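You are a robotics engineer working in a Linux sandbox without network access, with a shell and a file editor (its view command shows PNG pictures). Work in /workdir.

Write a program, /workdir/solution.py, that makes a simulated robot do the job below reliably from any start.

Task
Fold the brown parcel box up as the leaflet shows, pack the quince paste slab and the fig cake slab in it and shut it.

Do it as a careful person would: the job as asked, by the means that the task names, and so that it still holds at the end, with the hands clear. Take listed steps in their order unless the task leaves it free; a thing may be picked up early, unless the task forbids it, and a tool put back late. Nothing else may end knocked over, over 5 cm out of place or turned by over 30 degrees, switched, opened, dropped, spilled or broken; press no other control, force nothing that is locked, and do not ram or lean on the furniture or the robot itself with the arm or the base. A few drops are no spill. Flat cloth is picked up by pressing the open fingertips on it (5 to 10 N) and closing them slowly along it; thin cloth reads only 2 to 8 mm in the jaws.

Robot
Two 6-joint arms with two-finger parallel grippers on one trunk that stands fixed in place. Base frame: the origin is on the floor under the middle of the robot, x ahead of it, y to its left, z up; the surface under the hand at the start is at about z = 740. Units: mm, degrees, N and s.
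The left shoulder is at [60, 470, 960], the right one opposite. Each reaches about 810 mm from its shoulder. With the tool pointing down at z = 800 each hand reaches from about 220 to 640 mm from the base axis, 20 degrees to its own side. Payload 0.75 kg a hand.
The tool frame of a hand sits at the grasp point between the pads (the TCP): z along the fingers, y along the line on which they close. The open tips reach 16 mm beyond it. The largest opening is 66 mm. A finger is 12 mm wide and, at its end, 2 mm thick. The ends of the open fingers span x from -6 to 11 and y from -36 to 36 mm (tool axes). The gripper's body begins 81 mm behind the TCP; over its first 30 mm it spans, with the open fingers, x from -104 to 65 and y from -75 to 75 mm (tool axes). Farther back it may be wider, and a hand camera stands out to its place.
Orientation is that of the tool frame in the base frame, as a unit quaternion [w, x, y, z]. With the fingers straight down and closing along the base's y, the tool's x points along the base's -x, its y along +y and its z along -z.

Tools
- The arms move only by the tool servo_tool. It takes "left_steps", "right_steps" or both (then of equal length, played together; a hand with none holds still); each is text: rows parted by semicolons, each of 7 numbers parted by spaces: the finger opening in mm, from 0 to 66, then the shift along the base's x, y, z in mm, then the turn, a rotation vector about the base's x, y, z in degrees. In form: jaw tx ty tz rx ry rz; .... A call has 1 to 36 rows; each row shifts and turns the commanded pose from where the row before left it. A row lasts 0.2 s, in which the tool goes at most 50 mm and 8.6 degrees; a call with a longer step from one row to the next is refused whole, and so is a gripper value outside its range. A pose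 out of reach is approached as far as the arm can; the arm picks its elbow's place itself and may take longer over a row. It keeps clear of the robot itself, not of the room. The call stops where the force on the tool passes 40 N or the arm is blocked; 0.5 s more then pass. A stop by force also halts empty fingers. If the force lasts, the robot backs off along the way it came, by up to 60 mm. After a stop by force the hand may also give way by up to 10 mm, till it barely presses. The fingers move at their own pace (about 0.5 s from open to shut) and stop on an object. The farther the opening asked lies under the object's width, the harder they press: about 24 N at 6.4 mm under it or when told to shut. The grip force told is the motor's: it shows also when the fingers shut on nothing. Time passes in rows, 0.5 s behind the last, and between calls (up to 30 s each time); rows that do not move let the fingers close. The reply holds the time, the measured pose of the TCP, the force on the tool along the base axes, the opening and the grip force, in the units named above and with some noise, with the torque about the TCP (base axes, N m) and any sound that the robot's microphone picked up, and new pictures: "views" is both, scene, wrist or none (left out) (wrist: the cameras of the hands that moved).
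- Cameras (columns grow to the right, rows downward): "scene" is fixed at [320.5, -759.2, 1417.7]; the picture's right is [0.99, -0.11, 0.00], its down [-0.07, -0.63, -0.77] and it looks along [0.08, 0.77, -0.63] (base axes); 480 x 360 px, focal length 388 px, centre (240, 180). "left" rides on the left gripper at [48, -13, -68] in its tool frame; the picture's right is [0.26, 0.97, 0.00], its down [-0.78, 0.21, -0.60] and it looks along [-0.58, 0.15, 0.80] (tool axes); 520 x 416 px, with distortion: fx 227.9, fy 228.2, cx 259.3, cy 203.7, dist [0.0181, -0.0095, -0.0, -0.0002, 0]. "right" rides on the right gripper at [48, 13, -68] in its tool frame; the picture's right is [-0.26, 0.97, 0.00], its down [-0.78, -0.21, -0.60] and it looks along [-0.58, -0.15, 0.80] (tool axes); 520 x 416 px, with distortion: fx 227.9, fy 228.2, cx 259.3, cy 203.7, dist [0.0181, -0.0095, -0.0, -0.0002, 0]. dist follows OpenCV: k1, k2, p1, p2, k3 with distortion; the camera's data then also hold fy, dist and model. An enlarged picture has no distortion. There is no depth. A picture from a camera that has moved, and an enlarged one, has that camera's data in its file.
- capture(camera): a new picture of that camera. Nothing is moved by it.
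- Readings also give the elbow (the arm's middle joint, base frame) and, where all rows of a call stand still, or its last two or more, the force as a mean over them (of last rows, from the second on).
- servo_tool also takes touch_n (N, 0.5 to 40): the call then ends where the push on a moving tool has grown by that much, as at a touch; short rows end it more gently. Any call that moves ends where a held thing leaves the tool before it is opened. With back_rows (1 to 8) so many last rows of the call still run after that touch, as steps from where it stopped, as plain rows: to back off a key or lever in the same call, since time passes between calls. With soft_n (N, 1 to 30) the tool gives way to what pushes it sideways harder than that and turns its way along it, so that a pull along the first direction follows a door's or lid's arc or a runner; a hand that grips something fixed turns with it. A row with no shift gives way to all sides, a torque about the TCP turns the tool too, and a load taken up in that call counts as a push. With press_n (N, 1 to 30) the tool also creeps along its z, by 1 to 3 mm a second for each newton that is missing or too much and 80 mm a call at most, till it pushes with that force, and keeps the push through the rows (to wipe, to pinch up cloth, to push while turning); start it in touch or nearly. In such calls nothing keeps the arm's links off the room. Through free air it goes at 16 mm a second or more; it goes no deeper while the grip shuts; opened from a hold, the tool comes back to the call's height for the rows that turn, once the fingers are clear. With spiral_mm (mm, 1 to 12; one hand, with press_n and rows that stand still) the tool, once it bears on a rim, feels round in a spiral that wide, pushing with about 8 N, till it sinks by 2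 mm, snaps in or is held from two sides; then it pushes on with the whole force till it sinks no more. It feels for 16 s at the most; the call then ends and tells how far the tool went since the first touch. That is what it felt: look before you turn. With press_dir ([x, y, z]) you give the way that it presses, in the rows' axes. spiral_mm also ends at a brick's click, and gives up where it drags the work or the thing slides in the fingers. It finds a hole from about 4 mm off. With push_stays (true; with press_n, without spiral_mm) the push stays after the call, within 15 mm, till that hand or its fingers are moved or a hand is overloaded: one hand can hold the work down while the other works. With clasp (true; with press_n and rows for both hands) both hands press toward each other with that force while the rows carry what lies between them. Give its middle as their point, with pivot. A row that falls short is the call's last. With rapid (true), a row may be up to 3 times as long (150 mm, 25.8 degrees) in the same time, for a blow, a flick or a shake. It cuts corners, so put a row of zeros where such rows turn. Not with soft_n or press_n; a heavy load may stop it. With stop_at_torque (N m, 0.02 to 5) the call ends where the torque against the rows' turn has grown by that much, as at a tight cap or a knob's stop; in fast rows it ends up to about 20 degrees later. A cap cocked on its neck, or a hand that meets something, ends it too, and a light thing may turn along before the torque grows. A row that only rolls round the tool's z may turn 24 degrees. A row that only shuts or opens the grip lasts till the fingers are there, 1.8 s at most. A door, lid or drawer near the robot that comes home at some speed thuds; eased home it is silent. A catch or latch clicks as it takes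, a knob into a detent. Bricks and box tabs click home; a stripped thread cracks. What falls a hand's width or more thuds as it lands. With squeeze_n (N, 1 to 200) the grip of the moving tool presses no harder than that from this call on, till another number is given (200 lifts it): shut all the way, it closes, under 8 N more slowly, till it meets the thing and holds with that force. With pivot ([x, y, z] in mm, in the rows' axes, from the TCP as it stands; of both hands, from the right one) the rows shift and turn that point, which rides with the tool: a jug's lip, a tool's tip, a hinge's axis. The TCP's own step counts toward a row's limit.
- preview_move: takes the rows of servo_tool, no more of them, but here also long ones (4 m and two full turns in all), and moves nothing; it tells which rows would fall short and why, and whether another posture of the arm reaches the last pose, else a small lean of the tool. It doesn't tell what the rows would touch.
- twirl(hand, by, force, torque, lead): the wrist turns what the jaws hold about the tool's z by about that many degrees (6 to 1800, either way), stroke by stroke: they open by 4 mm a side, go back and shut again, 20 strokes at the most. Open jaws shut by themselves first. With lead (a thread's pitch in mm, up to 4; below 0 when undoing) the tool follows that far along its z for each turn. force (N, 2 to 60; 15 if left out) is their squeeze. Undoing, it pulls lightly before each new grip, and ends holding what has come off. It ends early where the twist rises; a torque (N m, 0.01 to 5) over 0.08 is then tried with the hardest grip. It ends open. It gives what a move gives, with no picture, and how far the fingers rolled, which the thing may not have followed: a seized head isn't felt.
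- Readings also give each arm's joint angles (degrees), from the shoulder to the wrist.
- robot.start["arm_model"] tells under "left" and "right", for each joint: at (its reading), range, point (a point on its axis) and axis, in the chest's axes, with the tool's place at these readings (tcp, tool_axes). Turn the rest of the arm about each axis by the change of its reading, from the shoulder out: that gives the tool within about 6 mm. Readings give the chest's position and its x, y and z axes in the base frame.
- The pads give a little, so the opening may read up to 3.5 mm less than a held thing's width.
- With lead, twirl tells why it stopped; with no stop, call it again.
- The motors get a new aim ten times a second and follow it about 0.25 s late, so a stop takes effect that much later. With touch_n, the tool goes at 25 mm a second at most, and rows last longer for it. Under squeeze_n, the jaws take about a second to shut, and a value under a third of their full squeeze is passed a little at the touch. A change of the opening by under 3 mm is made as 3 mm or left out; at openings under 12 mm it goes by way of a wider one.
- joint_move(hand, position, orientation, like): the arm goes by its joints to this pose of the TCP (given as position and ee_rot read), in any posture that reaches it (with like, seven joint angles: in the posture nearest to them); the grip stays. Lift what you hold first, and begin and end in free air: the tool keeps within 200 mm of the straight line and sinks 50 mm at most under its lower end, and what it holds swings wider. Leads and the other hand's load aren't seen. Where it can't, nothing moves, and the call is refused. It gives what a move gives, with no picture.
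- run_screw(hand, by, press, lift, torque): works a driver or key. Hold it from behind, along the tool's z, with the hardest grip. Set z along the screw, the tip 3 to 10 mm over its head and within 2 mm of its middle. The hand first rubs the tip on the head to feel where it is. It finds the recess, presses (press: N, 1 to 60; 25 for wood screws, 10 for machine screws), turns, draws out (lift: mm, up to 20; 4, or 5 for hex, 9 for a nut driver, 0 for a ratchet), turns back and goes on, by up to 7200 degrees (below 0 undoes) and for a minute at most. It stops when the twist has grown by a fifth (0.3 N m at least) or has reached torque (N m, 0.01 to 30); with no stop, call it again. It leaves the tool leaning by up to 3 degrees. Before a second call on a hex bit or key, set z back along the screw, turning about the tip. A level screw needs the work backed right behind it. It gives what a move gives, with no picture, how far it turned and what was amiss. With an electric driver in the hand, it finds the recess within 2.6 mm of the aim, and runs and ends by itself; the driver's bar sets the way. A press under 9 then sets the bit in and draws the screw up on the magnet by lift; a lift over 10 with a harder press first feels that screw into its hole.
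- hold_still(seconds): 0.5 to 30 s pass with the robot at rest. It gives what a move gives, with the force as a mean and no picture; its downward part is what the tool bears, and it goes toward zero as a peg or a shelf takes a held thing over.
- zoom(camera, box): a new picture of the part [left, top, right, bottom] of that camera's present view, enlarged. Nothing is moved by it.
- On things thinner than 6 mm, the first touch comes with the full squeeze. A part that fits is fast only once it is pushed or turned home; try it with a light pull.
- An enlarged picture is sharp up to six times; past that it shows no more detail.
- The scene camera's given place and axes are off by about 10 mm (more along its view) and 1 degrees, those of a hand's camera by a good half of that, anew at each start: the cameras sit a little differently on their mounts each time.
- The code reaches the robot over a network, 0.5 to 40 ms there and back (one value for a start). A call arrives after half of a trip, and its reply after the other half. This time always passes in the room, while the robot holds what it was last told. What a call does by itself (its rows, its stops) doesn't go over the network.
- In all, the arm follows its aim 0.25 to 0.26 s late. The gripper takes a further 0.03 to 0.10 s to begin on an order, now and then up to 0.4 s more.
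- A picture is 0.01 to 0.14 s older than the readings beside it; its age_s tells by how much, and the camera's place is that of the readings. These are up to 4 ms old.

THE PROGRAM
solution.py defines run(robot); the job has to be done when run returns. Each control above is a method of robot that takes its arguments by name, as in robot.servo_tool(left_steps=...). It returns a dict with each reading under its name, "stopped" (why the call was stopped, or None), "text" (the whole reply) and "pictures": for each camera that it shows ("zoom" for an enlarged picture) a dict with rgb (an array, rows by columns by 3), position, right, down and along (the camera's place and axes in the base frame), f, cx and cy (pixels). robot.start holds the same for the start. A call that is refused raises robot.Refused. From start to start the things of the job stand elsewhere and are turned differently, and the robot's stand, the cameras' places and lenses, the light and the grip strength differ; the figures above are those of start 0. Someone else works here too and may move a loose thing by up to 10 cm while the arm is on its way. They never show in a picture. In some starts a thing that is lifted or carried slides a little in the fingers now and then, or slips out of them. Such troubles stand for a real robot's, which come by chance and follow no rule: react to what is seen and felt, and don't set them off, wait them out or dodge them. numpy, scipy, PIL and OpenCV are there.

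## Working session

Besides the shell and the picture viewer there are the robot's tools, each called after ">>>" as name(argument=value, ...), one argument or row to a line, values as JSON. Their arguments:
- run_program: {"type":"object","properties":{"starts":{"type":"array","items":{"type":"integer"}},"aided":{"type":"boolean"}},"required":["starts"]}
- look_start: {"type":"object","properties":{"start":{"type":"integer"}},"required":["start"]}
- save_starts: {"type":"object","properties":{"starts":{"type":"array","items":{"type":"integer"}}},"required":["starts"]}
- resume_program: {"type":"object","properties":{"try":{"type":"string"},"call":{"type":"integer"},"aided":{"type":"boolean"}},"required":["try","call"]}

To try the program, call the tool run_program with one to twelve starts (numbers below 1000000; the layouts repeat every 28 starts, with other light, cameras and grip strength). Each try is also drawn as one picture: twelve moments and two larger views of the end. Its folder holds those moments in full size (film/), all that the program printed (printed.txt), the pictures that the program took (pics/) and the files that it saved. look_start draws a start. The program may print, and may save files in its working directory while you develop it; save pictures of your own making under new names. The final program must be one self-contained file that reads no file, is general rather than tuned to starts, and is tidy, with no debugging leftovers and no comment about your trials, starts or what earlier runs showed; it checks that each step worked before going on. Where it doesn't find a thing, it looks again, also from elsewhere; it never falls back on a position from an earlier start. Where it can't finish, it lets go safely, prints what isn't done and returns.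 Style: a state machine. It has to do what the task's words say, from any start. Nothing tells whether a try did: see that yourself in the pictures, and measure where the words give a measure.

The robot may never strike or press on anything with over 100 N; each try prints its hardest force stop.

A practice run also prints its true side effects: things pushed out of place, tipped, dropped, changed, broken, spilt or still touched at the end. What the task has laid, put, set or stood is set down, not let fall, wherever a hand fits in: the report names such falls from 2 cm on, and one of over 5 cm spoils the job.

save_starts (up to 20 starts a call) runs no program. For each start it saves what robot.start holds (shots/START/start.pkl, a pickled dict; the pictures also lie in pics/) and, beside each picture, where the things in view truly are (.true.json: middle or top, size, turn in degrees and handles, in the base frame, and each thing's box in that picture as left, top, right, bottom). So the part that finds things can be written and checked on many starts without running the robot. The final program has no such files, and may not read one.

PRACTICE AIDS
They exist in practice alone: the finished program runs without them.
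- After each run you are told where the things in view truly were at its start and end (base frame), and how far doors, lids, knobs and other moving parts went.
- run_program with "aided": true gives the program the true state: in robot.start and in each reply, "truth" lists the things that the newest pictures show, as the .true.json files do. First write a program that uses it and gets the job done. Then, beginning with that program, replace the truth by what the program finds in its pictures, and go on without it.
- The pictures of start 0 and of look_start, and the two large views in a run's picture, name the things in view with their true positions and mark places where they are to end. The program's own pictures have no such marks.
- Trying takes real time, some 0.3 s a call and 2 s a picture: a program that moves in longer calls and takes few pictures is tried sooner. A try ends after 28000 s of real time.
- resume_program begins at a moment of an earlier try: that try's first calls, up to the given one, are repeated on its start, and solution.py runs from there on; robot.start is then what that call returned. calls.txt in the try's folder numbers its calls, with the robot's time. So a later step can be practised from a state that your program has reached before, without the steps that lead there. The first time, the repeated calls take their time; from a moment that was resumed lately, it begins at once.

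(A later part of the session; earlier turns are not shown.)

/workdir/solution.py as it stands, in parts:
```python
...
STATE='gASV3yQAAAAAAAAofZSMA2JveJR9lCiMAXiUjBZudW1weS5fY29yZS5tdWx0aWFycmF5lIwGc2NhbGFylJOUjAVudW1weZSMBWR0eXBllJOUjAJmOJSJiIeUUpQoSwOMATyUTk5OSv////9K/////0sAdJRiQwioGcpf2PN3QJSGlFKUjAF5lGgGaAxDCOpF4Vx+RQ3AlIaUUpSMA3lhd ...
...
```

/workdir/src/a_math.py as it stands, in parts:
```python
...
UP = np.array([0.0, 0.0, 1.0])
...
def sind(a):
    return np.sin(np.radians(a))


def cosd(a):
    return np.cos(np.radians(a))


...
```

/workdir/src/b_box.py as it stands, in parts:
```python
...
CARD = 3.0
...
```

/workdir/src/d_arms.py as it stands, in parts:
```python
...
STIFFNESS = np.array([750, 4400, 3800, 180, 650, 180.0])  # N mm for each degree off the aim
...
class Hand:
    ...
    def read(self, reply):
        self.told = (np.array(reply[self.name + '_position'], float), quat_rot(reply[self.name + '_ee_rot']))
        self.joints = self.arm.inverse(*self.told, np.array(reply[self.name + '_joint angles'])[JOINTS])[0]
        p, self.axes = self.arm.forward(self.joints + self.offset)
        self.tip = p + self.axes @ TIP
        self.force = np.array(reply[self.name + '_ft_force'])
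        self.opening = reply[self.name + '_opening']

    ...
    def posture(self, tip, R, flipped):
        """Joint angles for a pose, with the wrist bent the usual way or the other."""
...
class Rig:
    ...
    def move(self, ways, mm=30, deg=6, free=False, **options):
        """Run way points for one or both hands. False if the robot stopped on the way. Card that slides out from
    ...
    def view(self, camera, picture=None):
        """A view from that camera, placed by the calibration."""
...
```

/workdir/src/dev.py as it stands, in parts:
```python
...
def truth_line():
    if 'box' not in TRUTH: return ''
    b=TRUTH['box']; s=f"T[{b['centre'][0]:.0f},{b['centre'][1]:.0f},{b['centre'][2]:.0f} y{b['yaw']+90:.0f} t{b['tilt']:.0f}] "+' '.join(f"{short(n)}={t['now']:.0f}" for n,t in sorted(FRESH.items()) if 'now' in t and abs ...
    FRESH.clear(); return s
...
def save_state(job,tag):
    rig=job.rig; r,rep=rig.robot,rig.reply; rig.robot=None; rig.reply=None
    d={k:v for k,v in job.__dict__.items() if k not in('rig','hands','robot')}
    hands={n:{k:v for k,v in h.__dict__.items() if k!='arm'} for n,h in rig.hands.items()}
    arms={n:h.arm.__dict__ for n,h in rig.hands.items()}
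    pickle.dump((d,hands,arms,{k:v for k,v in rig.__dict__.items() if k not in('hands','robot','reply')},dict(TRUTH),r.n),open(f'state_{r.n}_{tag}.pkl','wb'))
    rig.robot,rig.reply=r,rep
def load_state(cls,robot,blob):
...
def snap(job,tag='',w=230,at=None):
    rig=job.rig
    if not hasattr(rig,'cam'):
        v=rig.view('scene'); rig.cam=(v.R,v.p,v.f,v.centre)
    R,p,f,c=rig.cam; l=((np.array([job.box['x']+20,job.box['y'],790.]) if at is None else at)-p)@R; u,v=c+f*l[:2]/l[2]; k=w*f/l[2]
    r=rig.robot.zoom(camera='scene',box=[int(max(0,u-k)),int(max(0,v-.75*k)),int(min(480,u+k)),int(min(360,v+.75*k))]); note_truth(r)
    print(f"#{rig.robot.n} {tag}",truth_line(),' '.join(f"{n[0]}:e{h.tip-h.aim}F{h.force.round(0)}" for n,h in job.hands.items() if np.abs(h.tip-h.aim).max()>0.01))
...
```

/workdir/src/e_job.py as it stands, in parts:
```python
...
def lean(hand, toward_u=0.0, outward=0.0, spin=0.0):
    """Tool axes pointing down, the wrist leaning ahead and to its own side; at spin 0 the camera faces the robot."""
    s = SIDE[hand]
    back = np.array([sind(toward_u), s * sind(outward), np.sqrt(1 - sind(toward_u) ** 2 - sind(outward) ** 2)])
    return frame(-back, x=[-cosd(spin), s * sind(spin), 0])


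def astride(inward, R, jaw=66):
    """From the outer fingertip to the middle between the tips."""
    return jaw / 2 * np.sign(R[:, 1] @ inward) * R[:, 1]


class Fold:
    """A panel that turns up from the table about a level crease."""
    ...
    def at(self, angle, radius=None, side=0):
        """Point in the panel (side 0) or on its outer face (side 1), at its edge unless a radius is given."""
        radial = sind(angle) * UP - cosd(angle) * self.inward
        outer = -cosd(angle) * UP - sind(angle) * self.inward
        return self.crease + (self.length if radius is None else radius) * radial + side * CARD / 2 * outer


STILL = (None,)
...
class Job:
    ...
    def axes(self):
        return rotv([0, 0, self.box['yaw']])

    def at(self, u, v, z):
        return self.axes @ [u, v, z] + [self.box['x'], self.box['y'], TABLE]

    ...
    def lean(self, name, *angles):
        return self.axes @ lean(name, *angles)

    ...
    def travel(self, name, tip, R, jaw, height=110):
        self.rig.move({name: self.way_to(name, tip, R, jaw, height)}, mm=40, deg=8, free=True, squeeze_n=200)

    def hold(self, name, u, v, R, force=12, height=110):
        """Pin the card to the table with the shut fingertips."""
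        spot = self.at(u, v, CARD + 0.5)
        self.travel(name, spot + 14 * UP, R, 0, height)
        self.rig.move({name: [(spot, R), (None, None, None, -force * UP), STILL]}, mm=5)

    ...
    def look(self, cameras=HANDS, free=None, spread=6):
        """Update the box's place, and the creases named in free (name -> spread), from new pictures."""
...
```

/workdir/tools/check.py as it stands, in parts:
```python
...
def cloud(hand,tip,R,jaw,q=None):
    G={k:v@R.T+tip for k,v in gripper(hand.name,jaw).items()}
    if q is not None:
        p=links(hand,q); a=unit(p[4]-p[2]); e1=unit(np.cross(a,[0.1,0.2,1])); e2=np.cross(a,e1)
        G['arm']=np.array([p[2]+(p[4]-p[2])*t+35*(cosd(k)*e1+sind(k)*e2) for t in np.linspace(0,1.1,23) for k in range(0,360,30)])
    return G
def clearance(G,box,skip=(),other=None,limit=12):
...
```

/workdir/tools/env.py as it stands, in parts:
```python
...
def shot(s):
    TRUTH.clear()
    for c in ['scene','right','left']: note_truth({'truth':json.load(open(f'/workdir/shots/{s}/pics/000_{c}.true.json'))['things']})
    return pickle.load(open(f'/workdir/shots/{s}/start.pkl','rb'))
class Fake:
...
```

```bash
cd /workdir && cat src/c_vision.py && cat tools/build.py tools/dry.py tools/check.py tools/env.py tools/sheet.py && cat exp.py
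```

```text
# ---------------------------------------------------------------- seeing

class View:
    """One picture, freed of distortion, with the camera's pose (R, p) and simple colour maps."""

    def __init__(self, picture, camera):
        self.camera = camera
        self.f = float(picture['f'])
        self.centre = np.array([picture['cx'], picture['cy']], float)
        self.rgb = picture['rgb']
        if picture.get('dist') is not None:
            K = np.array([[self.f, 0, self.centre[0]], [0, picture['fy'], self.centre[1]], [0, 0, 1]])
            square = K.copy()
            square[1, 1] = self.f
            self.rgb = cv2.undistort(self.rgb, K, np.asarray(picture['dist'], float), None, square)
        self.R = nearest_rotation(np.column_stack([picture['right'], picture['down'], picture['along']]))
        self.p = np.array(picture['position'], float)
        self.told = (self.R, self.p)
        r, g, b = cv2.split(cv2.GaussianBlur(self.rgb.astype(np.float32), (0, 0), 0.7))
        total = r + g + b + 12
        self.light, self.warm, self.red, self.contrast = total / 3, (r - b) / total, (r - g) / total, r - b
        self.card = ((self.warm > 0.07) & (self.light > 45) & (self.red < 0.75 * self.warm)).astype(np.float32)
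        self.table = ((self.warm < 0) & (self.light > 45)).astype(np.float32)

    def project(self, points, pose=None):
        R, p = pose or (self.R, self.p)
        local = (points - p) @ R
        return self.centre - 0.5 + self.f * local[..., :2] / np.maximum(local[..., 2:], 5), local[..., 2]

    @staticmethod
    def sample(image, xy):
        xy = xy.astype(np.float32)
        return cv2.remap(image, xy[..., 0], xy[..., 1], cv2.INTER_LINEAR, borderMode=cv2.BORDER_CONSTANT)

    def paint(self, mask, polygon):
        depth = (polygon - self.p) @ self.R[:, 2] - 10
        kept = []
        for i in range(len(polygon)):
            j = (i + 1) % len(polygon)
            if depth[i] > 0:
                kept.append(polygon[i])
            if depth[i] * depth[j] < 0:
                kept.append(polygon[i] + (polygon[j] - polygon[i]) * depth[i] / (depth[i] - depth[j]))
        if len(kept) > 2:
            cv2.fillPoly(mask, [np.round(self.project(np.array(kept))[0] * 8).astype(np.int32)], 1, shift=3)

    def silhouette(self, places):
        mask = np.zeros(self.warm.shape, np.uint8)
        for name in NAMES:
            for z in (0, CARD):
                self.paint(mask, outline(places, name, z))
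        return mask.astype(np.float32)

    def match(self, places, reach):
        """Pair points on the model's silhouette with card-to-table steps up to reach pixels away."""
        def pixels(flat, z):
            return self.project(to_room(places, EDGE_PANEL, np.c_[flat, np.full(len(flat), z)]))

        (under, depth), (over, _), (ahead, _) = pixels(EDGE_AT, 0), pixels(EDGE_AT, CARD), pixels(EDGE_AT + EDGE_DIR, CARD)
        along = ahead - over
        length = np.maximum(np.linalg.norm(along, axis=1), 1e-6)
        normal = np.c_[along[:, 1], -along[:, 0]] / length[:, None]
        mask = self.silhouette(places)
        gap = 2.5 + np.abs(((over - under) * normal).sum(1))[:, None] / 2
        plus, minus = (self.sample(mask, ((under + over) / 2 + s * gap * normal)[None])[0] for s in (1, -1))
        normal *= np.where(plus > minus, -1, 1)[:, None]
        upper = ((over - under) * normal).sum(1) > 0
        edge = np.where(upper[:, None], over, under)
        inside = ((edge > 3) & (edge < np.array(mask.shape[::-1]) - 4)).all(1)
        index = np.nonzero((np.minimum(plus, minus) < 0.1) & inside & (depth > 20) & (length * depth / self.f > 0.2))[0]
        if not len(index):
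            return index, np.zeros((0, 3)), np.zeros((0, 2)), np.zeros((0, 2))
        k = np.arange(-reach - 3, reach + 4)
        line = edge[index, None] + k[None, :, None] * normal[index, None]
        card, table = self.sample(self.card, line) > 0.5, self.sample(self.table, line) > 0.5
        value = self.sample(self.contrast, line)
        clean = card[:, :-6] & card[:, 1:-5] & table[:, 5:-1] & table[:, 6:]
        score = np.where(clean, (value[:, 2:-4] - value[:, 4:-2]) / (1 + (k[3:-3] / reach) ** 2), 0)
        row, best = np.arange(len(index)), score.argmax(1)
        high, low = value[row, best + 1], value[row, best + 5]
        part = sum(np.clip((value[row, best + m] - low) / np.maximum(high - low, 1), 0, 1) for m in (2, 3, 4))
        found = edge[index] + (k[best + 3] - 1.5 + part)[:, None] * normal[index]
        got = score[row, best] > 0
        index = index[got]
        return EDGE_PANEL[index], np.c_[EDGE_AT[index], CARD * upper[index]], found[got], normal[index]

    def misfit(self, places, matches, pose=None):
        panel, points, found, normal = matches
        return ((self.project(to_room(places, panel, points), pose)[0] - found) * normal).sum(1)


def robust_step(residual, x, sigma, width):
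    """One Gauss-Newton step on pixel residuals, with a Cauchy loss and a zero-mean prior on x."""
    r = residual(x)
    J = np.column_stack([(residual(x + 0.02 * e) - r) / 0.02 for e in np.eye(len(x))])
    step = np.zeros(len(x))
    for scale in (3, 3, 1, 1, 1, 1):
        w = 0.25 / width ** 2 / (1 + ((r + J @ step) / (scale * width)) ** 2)
        A = J.T @ (J * w[:, None]) + np.diag(1 / sigma ** 2)
        step = -np.linalg.solve(A, J.T @ (w * r) + x / sigma ** 2)
    return x + step, np.sqrt(np.diag(np.linalg.inv(A)))


def fit_box(box, views, free, camera_sigma, reaches=(24, 16, 10, 6, 4, 3)):
    """Fit the values named in free (name -> prior spread) and each camera's pose to the silhouettes.

    Returns the new box state, the spread left on each value and the number of edge points that agree."""
    keys = list(free)
    sigma = np.r_[[free[k] for k in keys], np.tile(np.repeat(camera_sigma, 3), len(views))]
    start = [(v.R, v.p) for v in views]

    def state(x):
        return {**box, **{k: box.get(k, 0) + d for k, d in zip(keys, x)}}

    def pose(x, i):
        d = x[len(keys) + 6 * i:][:6]
        return rotv(d[3:]) @ start[i][0], start[i][1] + d[:3]

    def residual(x):
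        places = placed(state(x))
        return np.concatenate([v.misfit(places, v.matches, pose(x, i)) for i, v in enumerate(views)])

    x = np.zeros(len(sigma))
    for reach in reaches:
        places = placed(state(x))
        for v in views:
            v.matches = v.match(places, reach)
        x, spread = robust_step(residual, x, sigma, max(0.8, reach / 4))
        for i, v in enumerate(views):
            v.R, v.p = pose(x, i)
    return state(x), dict(zip(keys, spread)), int((np.abs(residual(x)) < 1.2).sum())


def overlap(box, views):
    """How much more card than table the views show inside the box's silhouette."""
    places = placed(box)
    return sum(float(np.vdot(v.silhouette(places), v.card - v.table)) for v in views)


CELL = 4.0
GRID_X, GRID_Y = np.arange(-100, 900, CELL), np.arange(-700, 700, CELL)


def from_above(view, image, height):
    """An image of the view laid on a level grid (rows along x, columns along y) at that height."""
    grid = np.stack(np.broadcast_arrays(GRID_X[:, None], GRID_Y[None, :], TABLE + height), -1)
    xy, depth = view.project(grid)
    return view.sample(image, xy) * (depth > 20)


def search_blank(views):
    """Coarse place of the flat blank: the best overlap of its shape with card-coloured parts of the table."""
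    evidence = sum(from_above(v, v.card - v.table, CARD) for v in views).astype(np.float32)
    half = 80
    best = (0, None)
    for yaw in range(-180, 180, 4):
        places = placed({'x': 0, 'y': 0, 'yaw': yaw})
        shape = np.zeros((2 * half + 1,) * 2, np.uint8)
        for name in NAMES:
            cv2.fillPoly(shape, [np.round(outline(places, name, 0)[:, 1::-1] / CELL + half).astype(np.int32)], 1)
        rim = cv2.dilate(shape, np.ones((15, 15), np.uint8))
        score = cv2.matchTemplate(evidence, 2 * shape.astype(np.float32) - rim, cv2.TM_CCORR)
        i, j = np.unravel_index(score.argmax(), score.shape)
        if score[i, j] > max(best[0], 0.25 * shape.sum()):
            best = (score[i, j], {'x': GRID_X[i + half], 'y': GRID_Y[j + half], 'yaw': float(yaw)})
    return best[1]


"""build.py exp.py [state.pkl]  -> solution.py (dev);  build.py final -> tidy solution.py"""
import sys,glob,base64
parts=sorted(glob.glob('/workdir/src/[a-y]_*.py'))
src=''.join(open(p).read() for p in parts)
if sys.argv[1]=='final':
    src+=open('/workdir/src/z_run.py').read()
    src=''.join(l for l in src.splitlines(True) if not l.rstrip().endswith('# DEV'))
else:
    src+=open('/workdir/src/dev.py').read()
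    src+='\nSTATE=%r\n'%(base64.b64encode(open(sys.argv[2],'rb').read()).decode() if len(sys.argv)>2 else None)
    src+=open(sys.argv[1]).read()
open('/workdir/solution.py','w').write(src); compile(src,'solution.py','exec')
"""Kinematic dry run of solution.py (dev build with a state): prints REACH / SINGULAR warnings."""
import pickle,base64,builtins
G={}; exec(open('/workdir/solution.py').read(),G)
import numpy as np
from scipy.spatial.transform import Rotation
class Dry:
    Refused=RuntimeError
    def __init__(s):
        s.start=pickle.load(open('/workdir/shots/0/start.pkl','rb'))
        s.arm={n:G['Arm'](s.start['arm_model'][n],np.array(s.start['chest position'],float)) for n in G['HANDS']}
        s.r=dict(s.start); s.cmd={}; s.q={}; s.rows=0
        H=pickle.loads(base64.b64decode(G['STATE']))[1]
        for n in s.arm: s.cmd[n]=H[n]['command']; s.q[n]=H[n]['joints']; s.set(n,H[n]['jaw'])
        s.start=dict(s.r)
    def set(s,n,jaw):
        s.q[n]=s.arm[n].inverse(*s.cmd[n],s.q[n])[0]; p,R=s.arm[n].forward(s.q[n]); x,y,z,w=Rotation.from_matrix(R).as_quat()
        s.r.update({n+'_position':p,n+'_ee_rot':[w,x,y,z],n+'_joint angles':np.insert(s.q[n],2,0),n+'_opening':max(jaw,2.),'stopped':None,n+'_torque':[0,0,0]})
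    def servo_tool(s,**k):
        for n in s.arm:
            for row in filter(None,k.get(n+'_steps','').split(';')):
                v=np.array(row.split(),float); s.cmd[n]=(s.cmd[n][0]+v[1:4],G['rotv'](v[4:])@s.cmd[n][1]); s.set(n,v[0]); s.rows+=1
        return dict(s.r)
    def hold_still(s,**k): return dict(s.r)
def sync(self):
    self.aim,self.R=self.arm.forward(self.q+self.offset); self.aim=self.aim+self.R@G['TIP']; self.push=np.zeros(3); self.lead=np.zeros(6)
G['Hand'].sync=sync
G['remark']=lambda rig:G['WARNED'].clear()
for f in('snap','peek','save_state','closeup'): G[f]=lambda job,*a,f=f,**k:builtins.print(' .',f,*a)
G['Rig'].view=lambda self,*a,**k:None
G['Job'].look=lambda self,*a,**k:{}
G['print']=lambda *a,**k:builtins.print(*a) if a and a[0] in('REACH','SINGULAR') else None
G['run'](Dry())
exec(open('/workdir/tools/env.py').read())
def _box(x,y,z,st=6):
    g=[np.linspace(a,b,max(2,int(abs(b-a)/st)+1)) for a,b in (x,y,z)]
    P=np.stack(np.meshgrid(*g,indexing='ij'),-1); m=np.ones(P.shape[:3],bool); m[1:-1,1:-1,1:-1]=False
    return P[m]
def _finger():
    out=[]
    for z in np.r_[np.arange(0,30,2),np.arange(30,89,4)]:
        x0=np.interp(z,[0,65,73,74,88],[-1.5,-27.5,-27,-20,-20]); x1=np.interp(z,[0,50,62,73,74,88],[8.5,19,27.5,27,20,20])
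        y0=np.interp(z,[0,72,88],[0,6.3,7]); y1=np.interp(z,[0,49,70,88],[1.2,23,26.5,26.5])
        out.append(_box((x0,x1),(y0,y1),(-z,-z),2 if z<30 else 4))
    return np.unique(np.vstack(out),axis=0)
FINGER=_finger()
def gripper(name,jaw):
    s=SIDE[name]
    parts={'f+':FINGER+[0,jaw/2,0],'f-':FINGER*[1,-1,1]-[0,jaw/2,0],'rail':_box((-19,19),(-76,76),(-113,-88)),'cam':_box((19,65),(-s*24,s*2),(-108,-86)),
           'block':np.vstack([_box((-115,-65),(-25,25),(-152,-110)),_box((-65,-39),(-20,20),(-150,-128))]),'body':_box((-39,30),(-35,35),(-235,-103),10)}
    return {k:v-[3.5,0,0] for k,v in parts.items()}
def poly_sd(P,poly):
    a=np.array(poly,float); b=np.roll(a,-1,0); d=b-a
    t=np.clip(((P[:,None]-a)*d).sum(-1)/(d*d).sum(-1),0,1); dist=np.linalg.norm(P[:,None]-a-t[...,None]*d,axis=-1).min(1)
    cr=((a[:,1]>P[:,None,1])!=(b[:,1]>P[:,None,1]))&(P[:,None,0]<a[:,0]+(P[:,None,1]-a[:,1])*d[:,0]/np.where(d[:,1]==0,1e-9,d[:,1]))
    return np.where(cr.sum(1)%2==1,-dist,dist)
def links(hand,q):
    arm=hand.arm; R,t=np.eye(3),np.zeros(3); pts=[]
    for axis,point,turn in zip(arm.axes,arm.points,q-arm.at):
        pts.append(R@point+t); Q=rotv(axis*turn); R,t=R@Q,R@(point-Q@point)+t
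    return pts
def cloud(hand,tip,R,jaw,q=None):
    G={k:v@R.T+tip for k,v in gripper(hand.name,jaw).items()}
    if q is not None:
        p=links(hand,q); a=unit(p[4]-p[2]); e1=unit(np.cross(a,[0.1,0.2,1])); e2=np.cross(a,e1)
        G['arm']=np.array([p[2]+(p[4]-p[2])*t+35*(cosd(k)*e1+sind(k)*e2) for t in np.linspace(0,1.1,23) for k in range(0,360,30)])
    return G
def clearance(G,box,skip=(),other=None,limit=12):
    places=placed(box); out={}
    for k,P in G.items():
        out[k,'table']=P[:,2].min()-TABLE
        d=np.c_[P[:,0]-180,P[:,2]-833,773-P[:,2]]; out[k,'platform']=(np.linalg.norm(np.maximum(d,0),axis=1)+np.minimum(d.max(1),0)).min()
        for n in NAMES:
            if n in skip: continue
            R,t=places[n]; L=(P-t)@R; dz=np.abs(L[:,2]-1.5)-1.5; near=dz<limit
            if near.any():
                sd=poly_sd(L[near,:2],PANELS[n][3]); d=np.c_[sd,dz[near]]; v=np.linalg.norm(np.maximum(d,0),axis=1)+np.minimum(d.max(1),0)
                if v.min()<0.5:
                    ins=sd<0; v=np.minimum(v.min(),0)
                    if k[0]!='f' or 1:
                        cross=(np.abs(L[near,2]-1.5)<3)&ins
                        if cross.any() and (L[near,2][ins]>3).any() and (L[near,2][ins]<0).any(): v=min(v,sd[cross].min())
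                out[k,n]=float(np.min(v))
        if other is not None:
            from scipy.spatial import cKDTree
            out[k,'other']=cKDTree(np.vstack(list(other.values()))).query(P)[0].min()-limit
    return ' '.join(f"{a}/{short(b)}:{v:.0f}" for (a,b),v in sorted(out.items(),key=lambda kv:kv[1]) if v<limit)
def fake_rig():
    return Rig(Fake(shot(0)))
def goto(hand,tip,R,jaw=None):
    hand.rows(hand.path([(tip,R,jaw)],30,6)); return hand.q
from scipy.spatial import cKDTree
def box_cloud(box,skip=(),step=5):
    places=placed(box); out=[]
    for n in NAMES:
        if n in skip: continue
        poly=np.array(PANELS[n][3],float); lo,hi=poly.min(0),poly.max(0)
        g=np.stack(np.meshgrid(*[np.linspace(a,b,int((b-a)/step)+2) for a,b in zip(lo,hi)]),-1).reshape(-1,2)
        g=g[poly_sd(g,poly)<0.1]; R,t=places[n]; out.append(np.c_[g,np.full(len(g),1.5)]@R.T+t)
    P=np.vstack(out); return P[P[:,2]>TABLE+5]
def hand_cloud(hand,tip,R,jaw):
    return np.vstack(list(cloud(hand,tip,R,jaw,hand.posture(tip,R,False)).values()))
def platform_gap(P):
    d=np.c_[P[:,0]-180,P[:,2]-833,773-P[:,2]]; return (np.linalg.norm(np.maximum(d,0),axis=1)+np.minimum(d.max(1),0)).min()
def best_holder(job,name,obstacles,us,vs,tus=(-20,-10,0,10),tilts=(0,10,20,30,40,50),spins=(-100,-90,-60,-30,0,30,60,90,120,150,180),top=6):
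    """obstacles: points in the room. Prints the best pose for each v."""
    tree=cKDTree(np.vstack(obstacles)); h=job.hands[name]; G=np.vstack([p[::2] for p in gripper(name,0).values()])
    for v in vs:
        out=[]
        for u in us:
            for tu in tus:
                for t in tilts:
                    for sp in spins:
                        P=G@job.lean(name,tu,t,sp).T+job.at(u,v,3)
                        out.append((min(tree.query(P,distance_upper_bound=40)[0].min(),platform_gap(P),40),u,tu,t,sp))
        out.sort(key=lambda r:-r[0]); n=0
        for c,u,tu,t,sp in out[:150]:
            tip,R=job.at(u,v,3),job.lean(name,tu,t,sp); q=h.posture(tip,R,False); p,Q=h.arm.forward(q)
            if np.linalg.norm(p+Q@TIP-tip)<0.5 and np.linalg.norm(log_rot(Q@R.T))<0.5 and q[4]>20 and abs(q[5])<165:
                print(f'v={v} clear {c:.0f} u={u} lean({tu},{t},{sp})',q.round(0)); n+=1
                if n>=top: break
import glob,json
exec(''.join(open(p).read() for p in sorted(glob.glob('/workdir/src/[a-y]_*.py')))+open('/workdir/src/dev.py').read())
def shot(s):
    TRUTH.clear()
    for c in ['scene','right','left']: note_truth({'truth':json.load(open(f'/workdir/shots/{s}/pics/000_{c}.true.json'))['things']})
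    return pickle.load(open(f'/workdir/shots/{s}/start.pkl','rb'))
class Fake:
    def __init__(s,r): s.start=r
import sys,glob
from PIL import Image,ImageDraw
def sheet(fs,out,n=3,w=520,h=416,rot=False):
    W=Image.new('RGB',(w*n,h*((len(fs)+n-1)//n)))
    for i,f in enumerate(fs):
        im=Image.open(f).convert('RGB')
        if rot: im=im.rotate(180)
        s=min(w/im.width,h/im.height)
        if abs(s-1)>0.1: im=im.resize((int(im.width*s),int(im.height*s)),Image.LANCZOS)
        ImageDraw.Draw(im).text((3,3),f.split('/')[-1][:-4],fill=(255,255,0))
        W.paste(im,(w*(i%n),h*(i//n)))
    W.save(out)
if __name__=='__main__':
    import argparse
    p=argparse.ArgumentParser();p.add_argument('fs',nargs='+');p.add_argument('-o',default='v/a.png');p.add_argument('-n',type=int,default=3);p.add_argument('-w',type=int,default=520);p.add_argument('-r',action='store_true')
    a=p.parse_args(); sheet(a.fs,a.o,a.n,a.w,int(a.w*0.8),a.r)
def run(robot):
    job=load_state(Job,robot,STATE); rig=job.rig
    job.lift_off('right',height=100); out=[]
    for P,R in (({'left':np.array([300,190,TABLE]),'right':np.array([275,-200,TABLE])},{'left':lean('left',5,10,90),'right':lean('right',10,5,0)}),
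                ({'left':np.array([262,20,TABLE]),'right':np.array([480,-270,TABLE])},{'left':lean('left',5,10,90),'right':lean('right',0,20,0)})):
        rig.move({n:job.way_to(n,P[n]+10*UP,R[n],0,130) for n in HANDS},free=True,squeeze_n=200); LOG.clear()
        rig.move({n:[(P[n]+UP,),STILL] for n in HANDS},mm=3)
        seq=[(0,0,-1),(0,0,-2.5),(0,0,-4)]+[(x,0,-4) for x in (2,4,6,3,0,-3,-6,-9,-4,0)]+[(0,y,-4) for y in (2,4,6,3,0,-3,-6,0)]
        for d in seq:
            if not rig.move({n:[(P[n]+np.array(d),),STILL] for n in HANDS},mm=4): break
        out.append(list(LOG)); job.lift_off(*HANDS)
    pickle.dump(out,open('log.pkl','wb'))
```

```bash
cd /workdir && tail -60 runs/059_start0/solution.py | cut -c1-260 | grep -v "^BLOB" ; cat runs/059_start0/printed.txt | cut -c1-220; ls runs/059_start0 runs/057_start0
```

```text
    def __init__(s,robot,n=0): s._r=robot; s.n=n
    def __getattr__(s,k):
        a=getattr(s._r,k)
        if k in('start','Refused'): return a
        def f(*x,**kw):
            s.n+=1; return a(*x,**kw)
        return f
def save_state(job,tag):
    rig=job.rig; r,rep=rig.robot,rig.reply; rig.robot=None; rig.reply=None
    d={k:v for k,v in job.__dict__.items() if k not in('rig','hands','robot')}
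    hands={n:{k:v for k,v in h.__dict__.items() if k!='arm'} for n,h in rig.hands.items()}
    arms={n:h.arm.__dict__ for n,h in rig.hands.items()}
    pickle.dump((d,hands,arms,{k:v for k,v in rig.__dict__.items() if k not in('hands','robot','reply')},dict(TRUTH),r.n),open(f'state_{r.n}_{tag}.pkl','wb'))
    rig.robot,rig.reply=r,rep
def load_state(cls,robot,blob):
    d,hands,arms,rigd,T,n=pickle.loads(base64.b64decode(blob)); TRUTH.update(T)
    job=cls.__new__(cls); job.__dict__.update(d); rig=Rig.__new__(Rig); rig.__dict__.update(rigd); rig.robot=Counted(robot,n); rig.reply=robot.start; rig.hands={}
    for name in HANDS:
        h=Hand.__new__(Hand); h.push,h.lead=np.zeros(3),np.zeros(6); h.__dict__.update(hands[name]); h.arm=Arm.__new__(Arm); h.arm.__dict__.update(arms[name]); rig.hands[name]=h
    job.rig=rig; job.hands=rig.hands
    for h in rig.hands.values(): h.read(robot.start)
    return job

def snap(job,tag='',w=230,at=None):
    rig=job.rig
    if not hasattr(rig,'cam'):
        v=rig.view('scene'); rig.cam=(v.R,v.p,v.f,v.centre)
    R,p,f,c=rig.cam; l=((np.array([job.box['x']+20,job.box['y'],790.]) if at is None else at)-p)@R; u,v=c+f*l[:2]/l[2]; k=w*f/l[2]
    r=rig.robot.zoom(camera='scene',box=[int(max(0,u-k)),int(max(0,v-.75*k)),int(min(480,u+k)),int(min(360,v+.75*k))]); note_truth(r)
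    print(f"#{rig.robot.n} {tag}",truth_line(),' '.join(f"{n[0]}:e{h.tip-h.aim}F{h.force.round(0)}" for n,h in job.hands.items() if np.abs(h.tip-h.aim).max()>0.01))
def peek(job,name,tag=''):
    job.rig.view(name); h=job.hands[name]; print(f'#{job.rig.robot.n}',tag,job.axes.T@(h.tip-h.aim),h.force.round(0),h.opening,truth_line())
def closeup(job,name,at,w=30,tag=''):
    rig=job.rig; v=rig.view(name); (u,w_),z=v.project(np.array(at)); k=w*v.f/z
    r=rig.robot.zoom(camera=name,box=[int(max(0,u-k)),int(max(0,w_-.8*k)),int(min(520,u+k)),int(min(416,w_+.8*k))]); note_truth(r)
    print(f'#{rig.robot.n} zoom',tag,truth_line())

STATE='gASVyiEAAAAAAAAofZSMA2JveJR9lCiMAXiUjBZudW1weS5fY29yZS5tdWx0aWFycmF5lIwGc2NhbGFylJOUjAVudW1weZSMBWR0eXBllJOUjAJmOJSJiIeUUpQoSwOMATyUTk5OSv////9K/////0sAdJRiQwjECpwwq953QJSGlFKUjAF5lGgGaAxDCI+hyWFkkxDAlIaUUpSMA3lhd5RoBmgMQwiuyS+gEargP5SGlFKUjApsZWZ0IGlub
def run(robot):
    job=load_state(Job,robot,STATE); rig=job.rig; L=job.hands['left']; H=job.hands['right']
    job.travel('left',job.at(-70,110,120),job.lean('left',0,10,90),66,130)
    job.hold('right',-25,-5,job.lean('right',18,20,-90),15,140); print('holder',H.tip-job.at(-25,-5,3),H.force)
    job.look(['left']); save_state(job,'held')
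    inward=job.axes@[1,0,0]; h0=H.tip; n='left'
    fold=Fold(job.at(-56.5,24,1.5),inward,64.9); R=job.lean('left',-10,12,90)
    def p(tag):
        rig.view(n); print(tag,job.axes.T@(L.tip-L.aim),L.force,'H',job.axes.T@(H.tip-h0),H.force,truth_line())
    shift=astride(inward,R,66)+(5*abs(R[2,0])-CARD/2+0.3)*UP
    start=fold.at(0)+shift-4*inward
    job.travel(n,start+15*UP,R,66,60)
    rig.move({n:[(start+4*UP,R),STILL]},mm=5,free=True); rig.move({n:[(start,R)]},mm=2); p('down')
    rig.move({n:[(start+5*inward,),STILL]},mm=2); p('touch')
    def both(a,P):
        T=min(a,8)/8*6; t=cosd(a)*UP+sind(a)*inward; r=cosd(a)*inward-sind(a)*UP; F=P*r+T*t
        return (fold.at(a)+shift,None,None,F),(None,None,None,-15*UP-0.7*(F@inward)*inward)
    for tag,seq in (('P4',[(0,4)]),('P8',[(0,8)]),('a4',[(1,8),(2,8),(3,8),(4,8)]),('a12',[(6,8),(9,8),(12,8)]),('a30',[(18,8),(24,7),(30,6)]),('a54',[(36,5),(42,4),(48,3),(54,2)]),('a78',[(60,1),(66,0),(72,0),(78,0)])):
        w=[both(*x) for x in seq]; rig.move({n:[x[0] for x in w],'right':[x[1] for x in w]}); p(tag)
    w=[both(a,0) for a in (66,54)]
    rig.move({n:[(fold.at(35)+shift,None,None,np.zeros(3)),(fold.at(35)+shift-10*inward+40*UP,),STILL],'right':[(None,None,None,-10*UP)]}); p('off')
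    snap(job,'scooped'); save_state(job,'scooped')
holder [-0.2 -2.1  0.5] [-0.9 11.4 28.5]
   look 142 x=383.2~1.2 y=-3.7~0.9 yaw=0.7~0.3 T[381,-3,741 y1 t0] back=26 lbe=85 li=81 lt=10 rbe=84
down [ 1.  -0.8  1.1] [ 1.8 -2.7  4.7] H [ 0.  -0.  -0.1] [-0.7 11.  27.5] T[381,-3,741 y1 t0] back=26 lbe=85 li=81 lt=10 rbe=84
touch [-1.9 -0.6  1. ] [-6.   7.3  4.1] H [ 0.1 -0.1 -0.1] [-0.2 10.4 26.7] T[381,-3,741 y1 t0] back=26 lbe=85 li=81 lt=10 rbe=84
P4 [5.2 0.5 1.7] [-13.9   1.1   0.7] H [ 1.7 -2.7  0.2] [ 7.8 -1.6 33.6] T[385,-6,741 y-1 t0] back=26 lbe=85 li=81 lt=10 rbe=84
P8 [20.5  6.7  2.5] [-19.5   1.8  -0.5] H [ 1.1 -5.9  0.6] [19.5  0.8 23.5] T[397,-13,741 y-8 t0] back=26 lbe=85 li=81 lt=9 rbe=84
a4 [32.2 15.4 -2.1] [-14.4   3.7  -3.7] H [-1.8 -7.   0.1] [15.7 -1.6 19.6] T[404,-18,741 y-13 t0] back=25 lbe=85 li=81 lt=9 rbe=84
a12 [61.3 20.7  8.9] [-0.4  0.3 -4.4] H [-6.5 -5.1  0. ] [12.9 -5.  27.3] T[400,-17,741 y-13 t0] back=25 lbe=85 li=81 lt=9 rbe=84
a30 [55.5 20.4  3.9] [-0.3  1.2 -4.2] H [-9.2 -4.1  0. ] [  1.8 -10.8  22.1] T[397,-16,741 y-12 t0] back=25 lbe=85 li=81 lt=9 rbe=84
a54 [41.4 16.7  2.4] [-0.5  0.6 -4.1] H [-9.  -3.8 -0.1] [-2.7 -8.7 24.2] T[397,-15,741 y-12 t0] back=25 lbe=85 li=81 lt=9 rbe=84
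a78 [41.6 19.   4.8] [-4.9  6.8  1.9] H [-8.9 -3.8 -0.1] [ 0.1 -9.  24. ] T[397,-15,741 y-12 t0] back=25 lbe=85 li=81 lt=9 rbe=84
off [ 1.2 -0.8 -3. ] [ 0.2  0.6 -4.4] H [ 5.6 -4.3  0.6] [-6.6 -5.4  7.8] T[410,-15,741 y-13 t0] back=25 lbe=85 li=81 lt=9 rbe=84
#147 scooped T[410,-15,741 y-13 t0] back=25 lbe=85 li=81 lt=9 rbe=84 l:e[ 1.2 -0.8 -3. ]F[ 0.  1. -4.] r:e[ 5.5 -6.3  0.6]F[-7. -5.  8.]
runs/057_start0:
calls.txt
film
film.png
o120_left.jpg
o120_right.jpg
o124_left.jpg
pics
printed.txt
solution.py
state_120_dragged.pkl
state_124_held.pkl
state_131_scooped.pkl

runs/059_start0:
calls.txt
film
film.png
o124_left.jpg
pics
printed.txt
solution.py
state_124_held.pkl
state_147_scooped.pkl
```

```bash
cd /workdir && sed -i 's/^STIFFNESS = .*/STIFFNESS = np.array([2300, 4300, 5000, 1200, 5000, 300.0])  # N mm for each degree off the aim/' src/d_arms.py
cat > exp.py <<'E'
def run(robot):
    job=load_state(Job,robot,STATE); rig=job.rig; L=job.hands['left']; H=job.hands['right']
    job.travel('left',job.at(-70,110,120),job.lean('left',0,10,90),66,130)
    job.hold('right',-25,8,job.lean('right',18,22,-90),18,140); print('holder',H.tip-job.at(-25,8,3),H.force)
    job.look(['left']); save_state(job,'held')
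    inward=job.axes@[1,0,0]; h0=H.tip; n='left'
    fold=Fold(job.at(-56.5,20,1.5),inward,64.9); R=job.lean('left',-6,16,90)
    def p(tag):
        rig.view(n); print(tag,job.axes.T@(L.tip-L.aim),L.force,'H',job.axes.T@(H.tip-h0),H.force,truth_line())
    shift=astride(inward,R,66)+(5*abs(R[2,0])-CARD/2+0.3)*UP
    start=fold.at(0)+shift-4*inward
    job.travel(n,start+15*UP,R,66,60)
    rig.move({n:[(start+4*UP,R),STILL]},mm=5,free=True); rig.move({n:[(start,R)]},mm=2); p('down')
    rig.move({n:[(start+4*inward,),STILL]},mm=2); p('touch')
    def both(a,P):
        T=min(a,8)/8*7; t=cosd(a)*UP+sind(a)*inward; r=cosd(a)*inward-sind(a)*UP; F=P*r+T*t
        return (fold.at(a)+shift,None,None,F),(None,None,None,-18*UP-0.8*(F@inward)*inward)
    for tag,seq in (('P5',[(0,5)]),('P11',[(0,11)]),('a4',[(1,11),(2,11),(3,11),(4,11)]),('a12',[(6,11),(9,11),(12,11)]),('a30',[(18,11),(24,10),(30,9)]),('a54',[(36,7),(42,5),(48,3),(54,2)])):
        w=[both(*x) for x in seq]; rig.move({n:[x[0] for x in w],'right':[x[1] for x in w]}); p(tag)
    rig.move({n:[(fold.at(35)+shift,None,None,np.zeros(3)),(fold.at(35)+shift-10*inward+40*UP,),STILL],'right':[(None,None,None,-10*UP)]}); p('off')
    snap(job,'scooped'); save_state(job,'scooped')
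E
python3 tools/build.py exp.py runs/057_start0/state_120_dragged.pkl && python3 tools/dry.py | grep -v '^ \.'
cat > /tmp/c.py <<'E'
exec(open('/workdir/tools/check.py').read())
job=Job(Fake(shot(0))); job.box={'x':381,'y':-3,'yaw':0,'back':26,'left back ear':85,'right back ear':85}
L,H=job.hands['left'],job.hands['right']; inward=np.array([1.,0,0])
Rh=job.lean('right',18,22,-90); th=job.at(-25,8,3); GH=cloud(H,th,Rh,0,H.posture(th,Rh,False)); print('H',clearance(GH,job.box,skip=('base',)))
fold=Fold(job.at(-56.5,20,1.5),inward,64.9); R=job.lean('left',-6,16,90)
for a in (0,20,40,54):
    t=fold.at(a)+astride(inward,R,66); G=cloud(L,t,R,66,L.posture(t,R,False)); print(a,clearance(G,{**job.box,'front':a},skip=('front',),other=GH))
E
python3 /tmp/c.py
```

```text
H f+/table:1 f-/table:1
0 f+/other:-1 f-/table:-0 f+/base:4 block/other:4 f+/table:7 body/other:8
20 f+/other:0
40 f+/other:-3
54 f+/other:-5
```

>>> resume_program(
  try="057_start0",
  call=120,
  aided=true,
)

```text
start 0: the program ran to its end; ended at 228 s after 25 calls; force stops 0; side effects: sweet box is still touched; picture: runs/061_start0/film.png
truly, at the start (base frame, mm): brown parcel box middle [331.0, 38.0, 741.0], turned -89.0 degrees; quince paste slab middle [463.0, 295.0, 750.0], turned -106.0 degrees; brown parcel box inside top [335.0, 38.0, 743.0], turned -89.0 degrees; fig cake slab middle [377.0, -335.0, 750.0], turned -114.0 degrees; brown parcel box left back ear middle [416.0, 160.0, 741.0], turned to 0.0 degrees (shut 90.0, open 0.0); brown parcel box right wall top middle [334.0, -129.0, 741.0], turned to 0.0 degrees (shut 90.0, open 0.0); brown parcel box right inner wall middle [335.0, -164.0, 741.0], turned to 0.0 degrees (shut 90.0, open 0.0); brown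 parcel box left wall top middle [327.0, 205.0, 741.0], turned to 0.0 degrees (shut 90.0, open 0.0); brown parcel box left inner wall middle [326.0, 240.0, 741.0], turned to 0.0 degrees (shut 90.0, open 0.0); brown parcel box right outer wall middle [334.0, -93.0, 741.0], turned to -0.0 degrees (shut 90.0, open 0.0); brown parcel box left outer wall middle [328.0, 169.0, 741.0], turned to -0.0 degrees (shut 90.0, open 0.0); brown parcel box right front ear middle [246.0, -84.0, 741.0], turned to -0.0 degrees (shut 90.0, open 0.0); brown parcel box left lid wing middle [505.0, 153.0, 741.0], turned to 0.0 degrees (shut 90.0, open 0.0); brown parcel box right back ear middle [421.0, -80.0, 741.0], turned to 0.0 degrees (shut 90.0, open 0.0); brown parcel box left front ear middle [241.0, 156.0, 741.0], turned to -0.0 degrees (shut 90.0, open 0.0); brown parcel box back wall middle [420.0, 40.0, 741.0], turned to -0.0 degrees (shut 90.0, open 0.0)
truly, at the end (base frame, mm): brown parcel box middle [381.0, -3.0, 741.0], turned -89.0 degrees; quince paste slab middle [463.0, 295.0, 750.0], turned -106.0 degrees; brown parcel box inside top [385.0, -3.0, 743.0], turned -89.0 degrees; fig cake slab middle [377.0, -335.0, 750.0], turned -114.0 degrees; brown parcel box front wall middle [293.0, -4.0, 748.0], turned to 11.2 degrees (shut 90.0, open 0.0); brown parcel box back wall middle [467.0, -1.0, 756.0], turned to 25.5 degrees (shut 90.0, open 0.0); brown parcel box left front ear middle [292.0, 116.0, 748.0], turned to 0.2 degrees (shut 90.0, open 0.0); brown parcel box right outer wall middle [383.0, -134.0, 742.0], turned to 0.0 degrees (shut 90.0, open 0.0); brown parcel box left outer wall middle [379.0, 128.0, 742.0], turned to 0.0 degrees (shut 90.0, open 0.0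); brown parcel box right back ear middle [456.0, -99.0, 777.0], turned to 84.0 degrees (shut 90.0, open 0.0); brown parcel box right front ear middle [296.0, -124.0, 748.0], turned to 0.0 degrees (shut 90.0, open 0.0); brown parcel box left back ear middle [453.0, 95.0, 778.0], turned to 85.3 degrees (shut 90.0, open 0.0); brown parcel box right wall top middle [384.0, -170.0, 742.0], turned to 0.0 degrees (shut 90.0, open 0.0); brown parcel box lid middle [546.0, 0.0, 793.0], turned to -0.3 degrees (shut 90.0, open 0.0); brown parcel box right inner wall middle [384.0, -205.0, 742.0], turned to 0.0 degrees (shut 90.0, open 0.0); brown parcel box right lid wing middle [548.0, -111.0, 793.0], turned to 0.0 degrees (shut 90.0, open 0.0)
truly, parts that move: brown parcel box left back ear turns from 90 (shut) to 0 (open) degrees: 0 at the start, 0 to 85.3 on the way, 85.3 at the end; brown parcel box right wall top turns from 90 (shut) to 0 (open) degrees: 0 at the start, 0 to 0 on the way, 0 at the end; brown parcel box right inner wall turns from 90 (shut) to 0 (open) degrees: 0 at the start, 0 to 0 on the way, 0 at the end; brown parcel box left wall top turns from 90 (shut) to 0 (open) degrees: 0 at the start, 0 to 9.5 on the way, 9.5 at the end; brown parcel box left inner wall turns from 90 (shut) to 0 (open) degrees: 0 at the start, 0 to 80.9 on the way, 80.9 at the end; brown parcel box right outer wall turns from 90 (shut) to 0 (open) degrees: -0 at the start, -0 to -0 on the way, 0 at the end; brown parcel box left outer wall turns from 90 (shut) to 0 (open) degrees: -0 at the start, -0 to -0 on the way, 0 at the end; brown parcel box right front ear turns from 90 (shut) to 0 (open) degrees: -0 at the start, -0 to -0 on the way, 0 at the end
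holder [1.7 0.3 1.2] [-0.2  1.4 23.7]
   look 131 x=382.8~1.2 y=-3.2~0.9 yaw=0.6~0.3 T[380,-3,741 y1 t0] back=26 lbe=85 li=81 lt=10 rbe=84
down [-0.  -1.2  0.9] [-3.3  5.9  4.9] H [0. 0. 0.] [ 0.9  0.8 24.9] T[380,-3,741 y1 t0] back=26 lbe=85 li=81 lt=10 rbe=84
touch [-2.4 -1.2  0.8] [-5.7  6.2  4. ] H [0. 0. 0.] [ 2.7  1.4 23.6] T[380,-3,741 y1 t0] back=26 lbe=85 li=81 lt=10 rbe=84
P5 [ 0.4 -1.1  1.2] [-8.5  1.2 -1.1] H [ 0.   0.1 -0.1] [10.6  2.6 25.5] T[380,-3,741 y1 t0] back=26 lbe=85 li=81 lt=10 rbe=84
P11 [ 0.6 -1.1  1.2] [-16.    3.7  -2.5] H [ 0.1  0.1 -0.1] [16.9  5.1 25.2] T[380,-3,741 y1 t0] back=26 lbe=85 li=81 lt=10 rbe=84
a4 [ 0.7 -0.8 -1.5] [-13.7  -1.2  -5.7] H [ 0.   0.1 -0.1] [16.7  4.8 23.2] T[380,-3,741 y1 t0] back=26 front=2 lbe=85 li=81 lt=10 rbe=84
a12 [ 0.1 -1.1 -2. ] [-15.7  -1.4  -5.1] H [ 0.   0.  -0.1] [19.2  5.7 24.8] T[380,-3,741 y1 t0] back=26 front=10 lbe=85 li=81 lt=10 rbe=84
a30 [-1.1 -0.8 -2. ] [-15.3   1.2  -2.2] H [-0.   0.  -0.1] [ 6.7 -2.  19.8] T[380,-3,741 y1 t0] back=26 front=28 lbe=85 li=81 lt=10 rbe=84
a54 [15.1  3.   1.9] [-0.5  1.2 -4.7] H [-0.1 -0.   0.2] [ 0.9 -6.1 14.2] T[381,-3,741 y1 t0] back=26 front=11 lbe=85 li=81 lt=10 rbe=84
off [ 0.3  4.  -4.7] [ 0.6 -0.6 -3.7] H [ 0.2 -0.1  0.6] [-3.5 -2.6  2.8] T[381,-3,741 y1 t0] back=26 front=11 lbe=85 li=81 lt=10 rbe=84
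#145 scooped T[381,-3,741 y1 t0] back=26 front=11 lbe=85 li=81 lt=10 rbe=84 l:e[ 0.2  4.  -4.7]F[ 1. -1. -4.] r:e[1.9 0.1 1.3]F[-4. -3.  3.]
```

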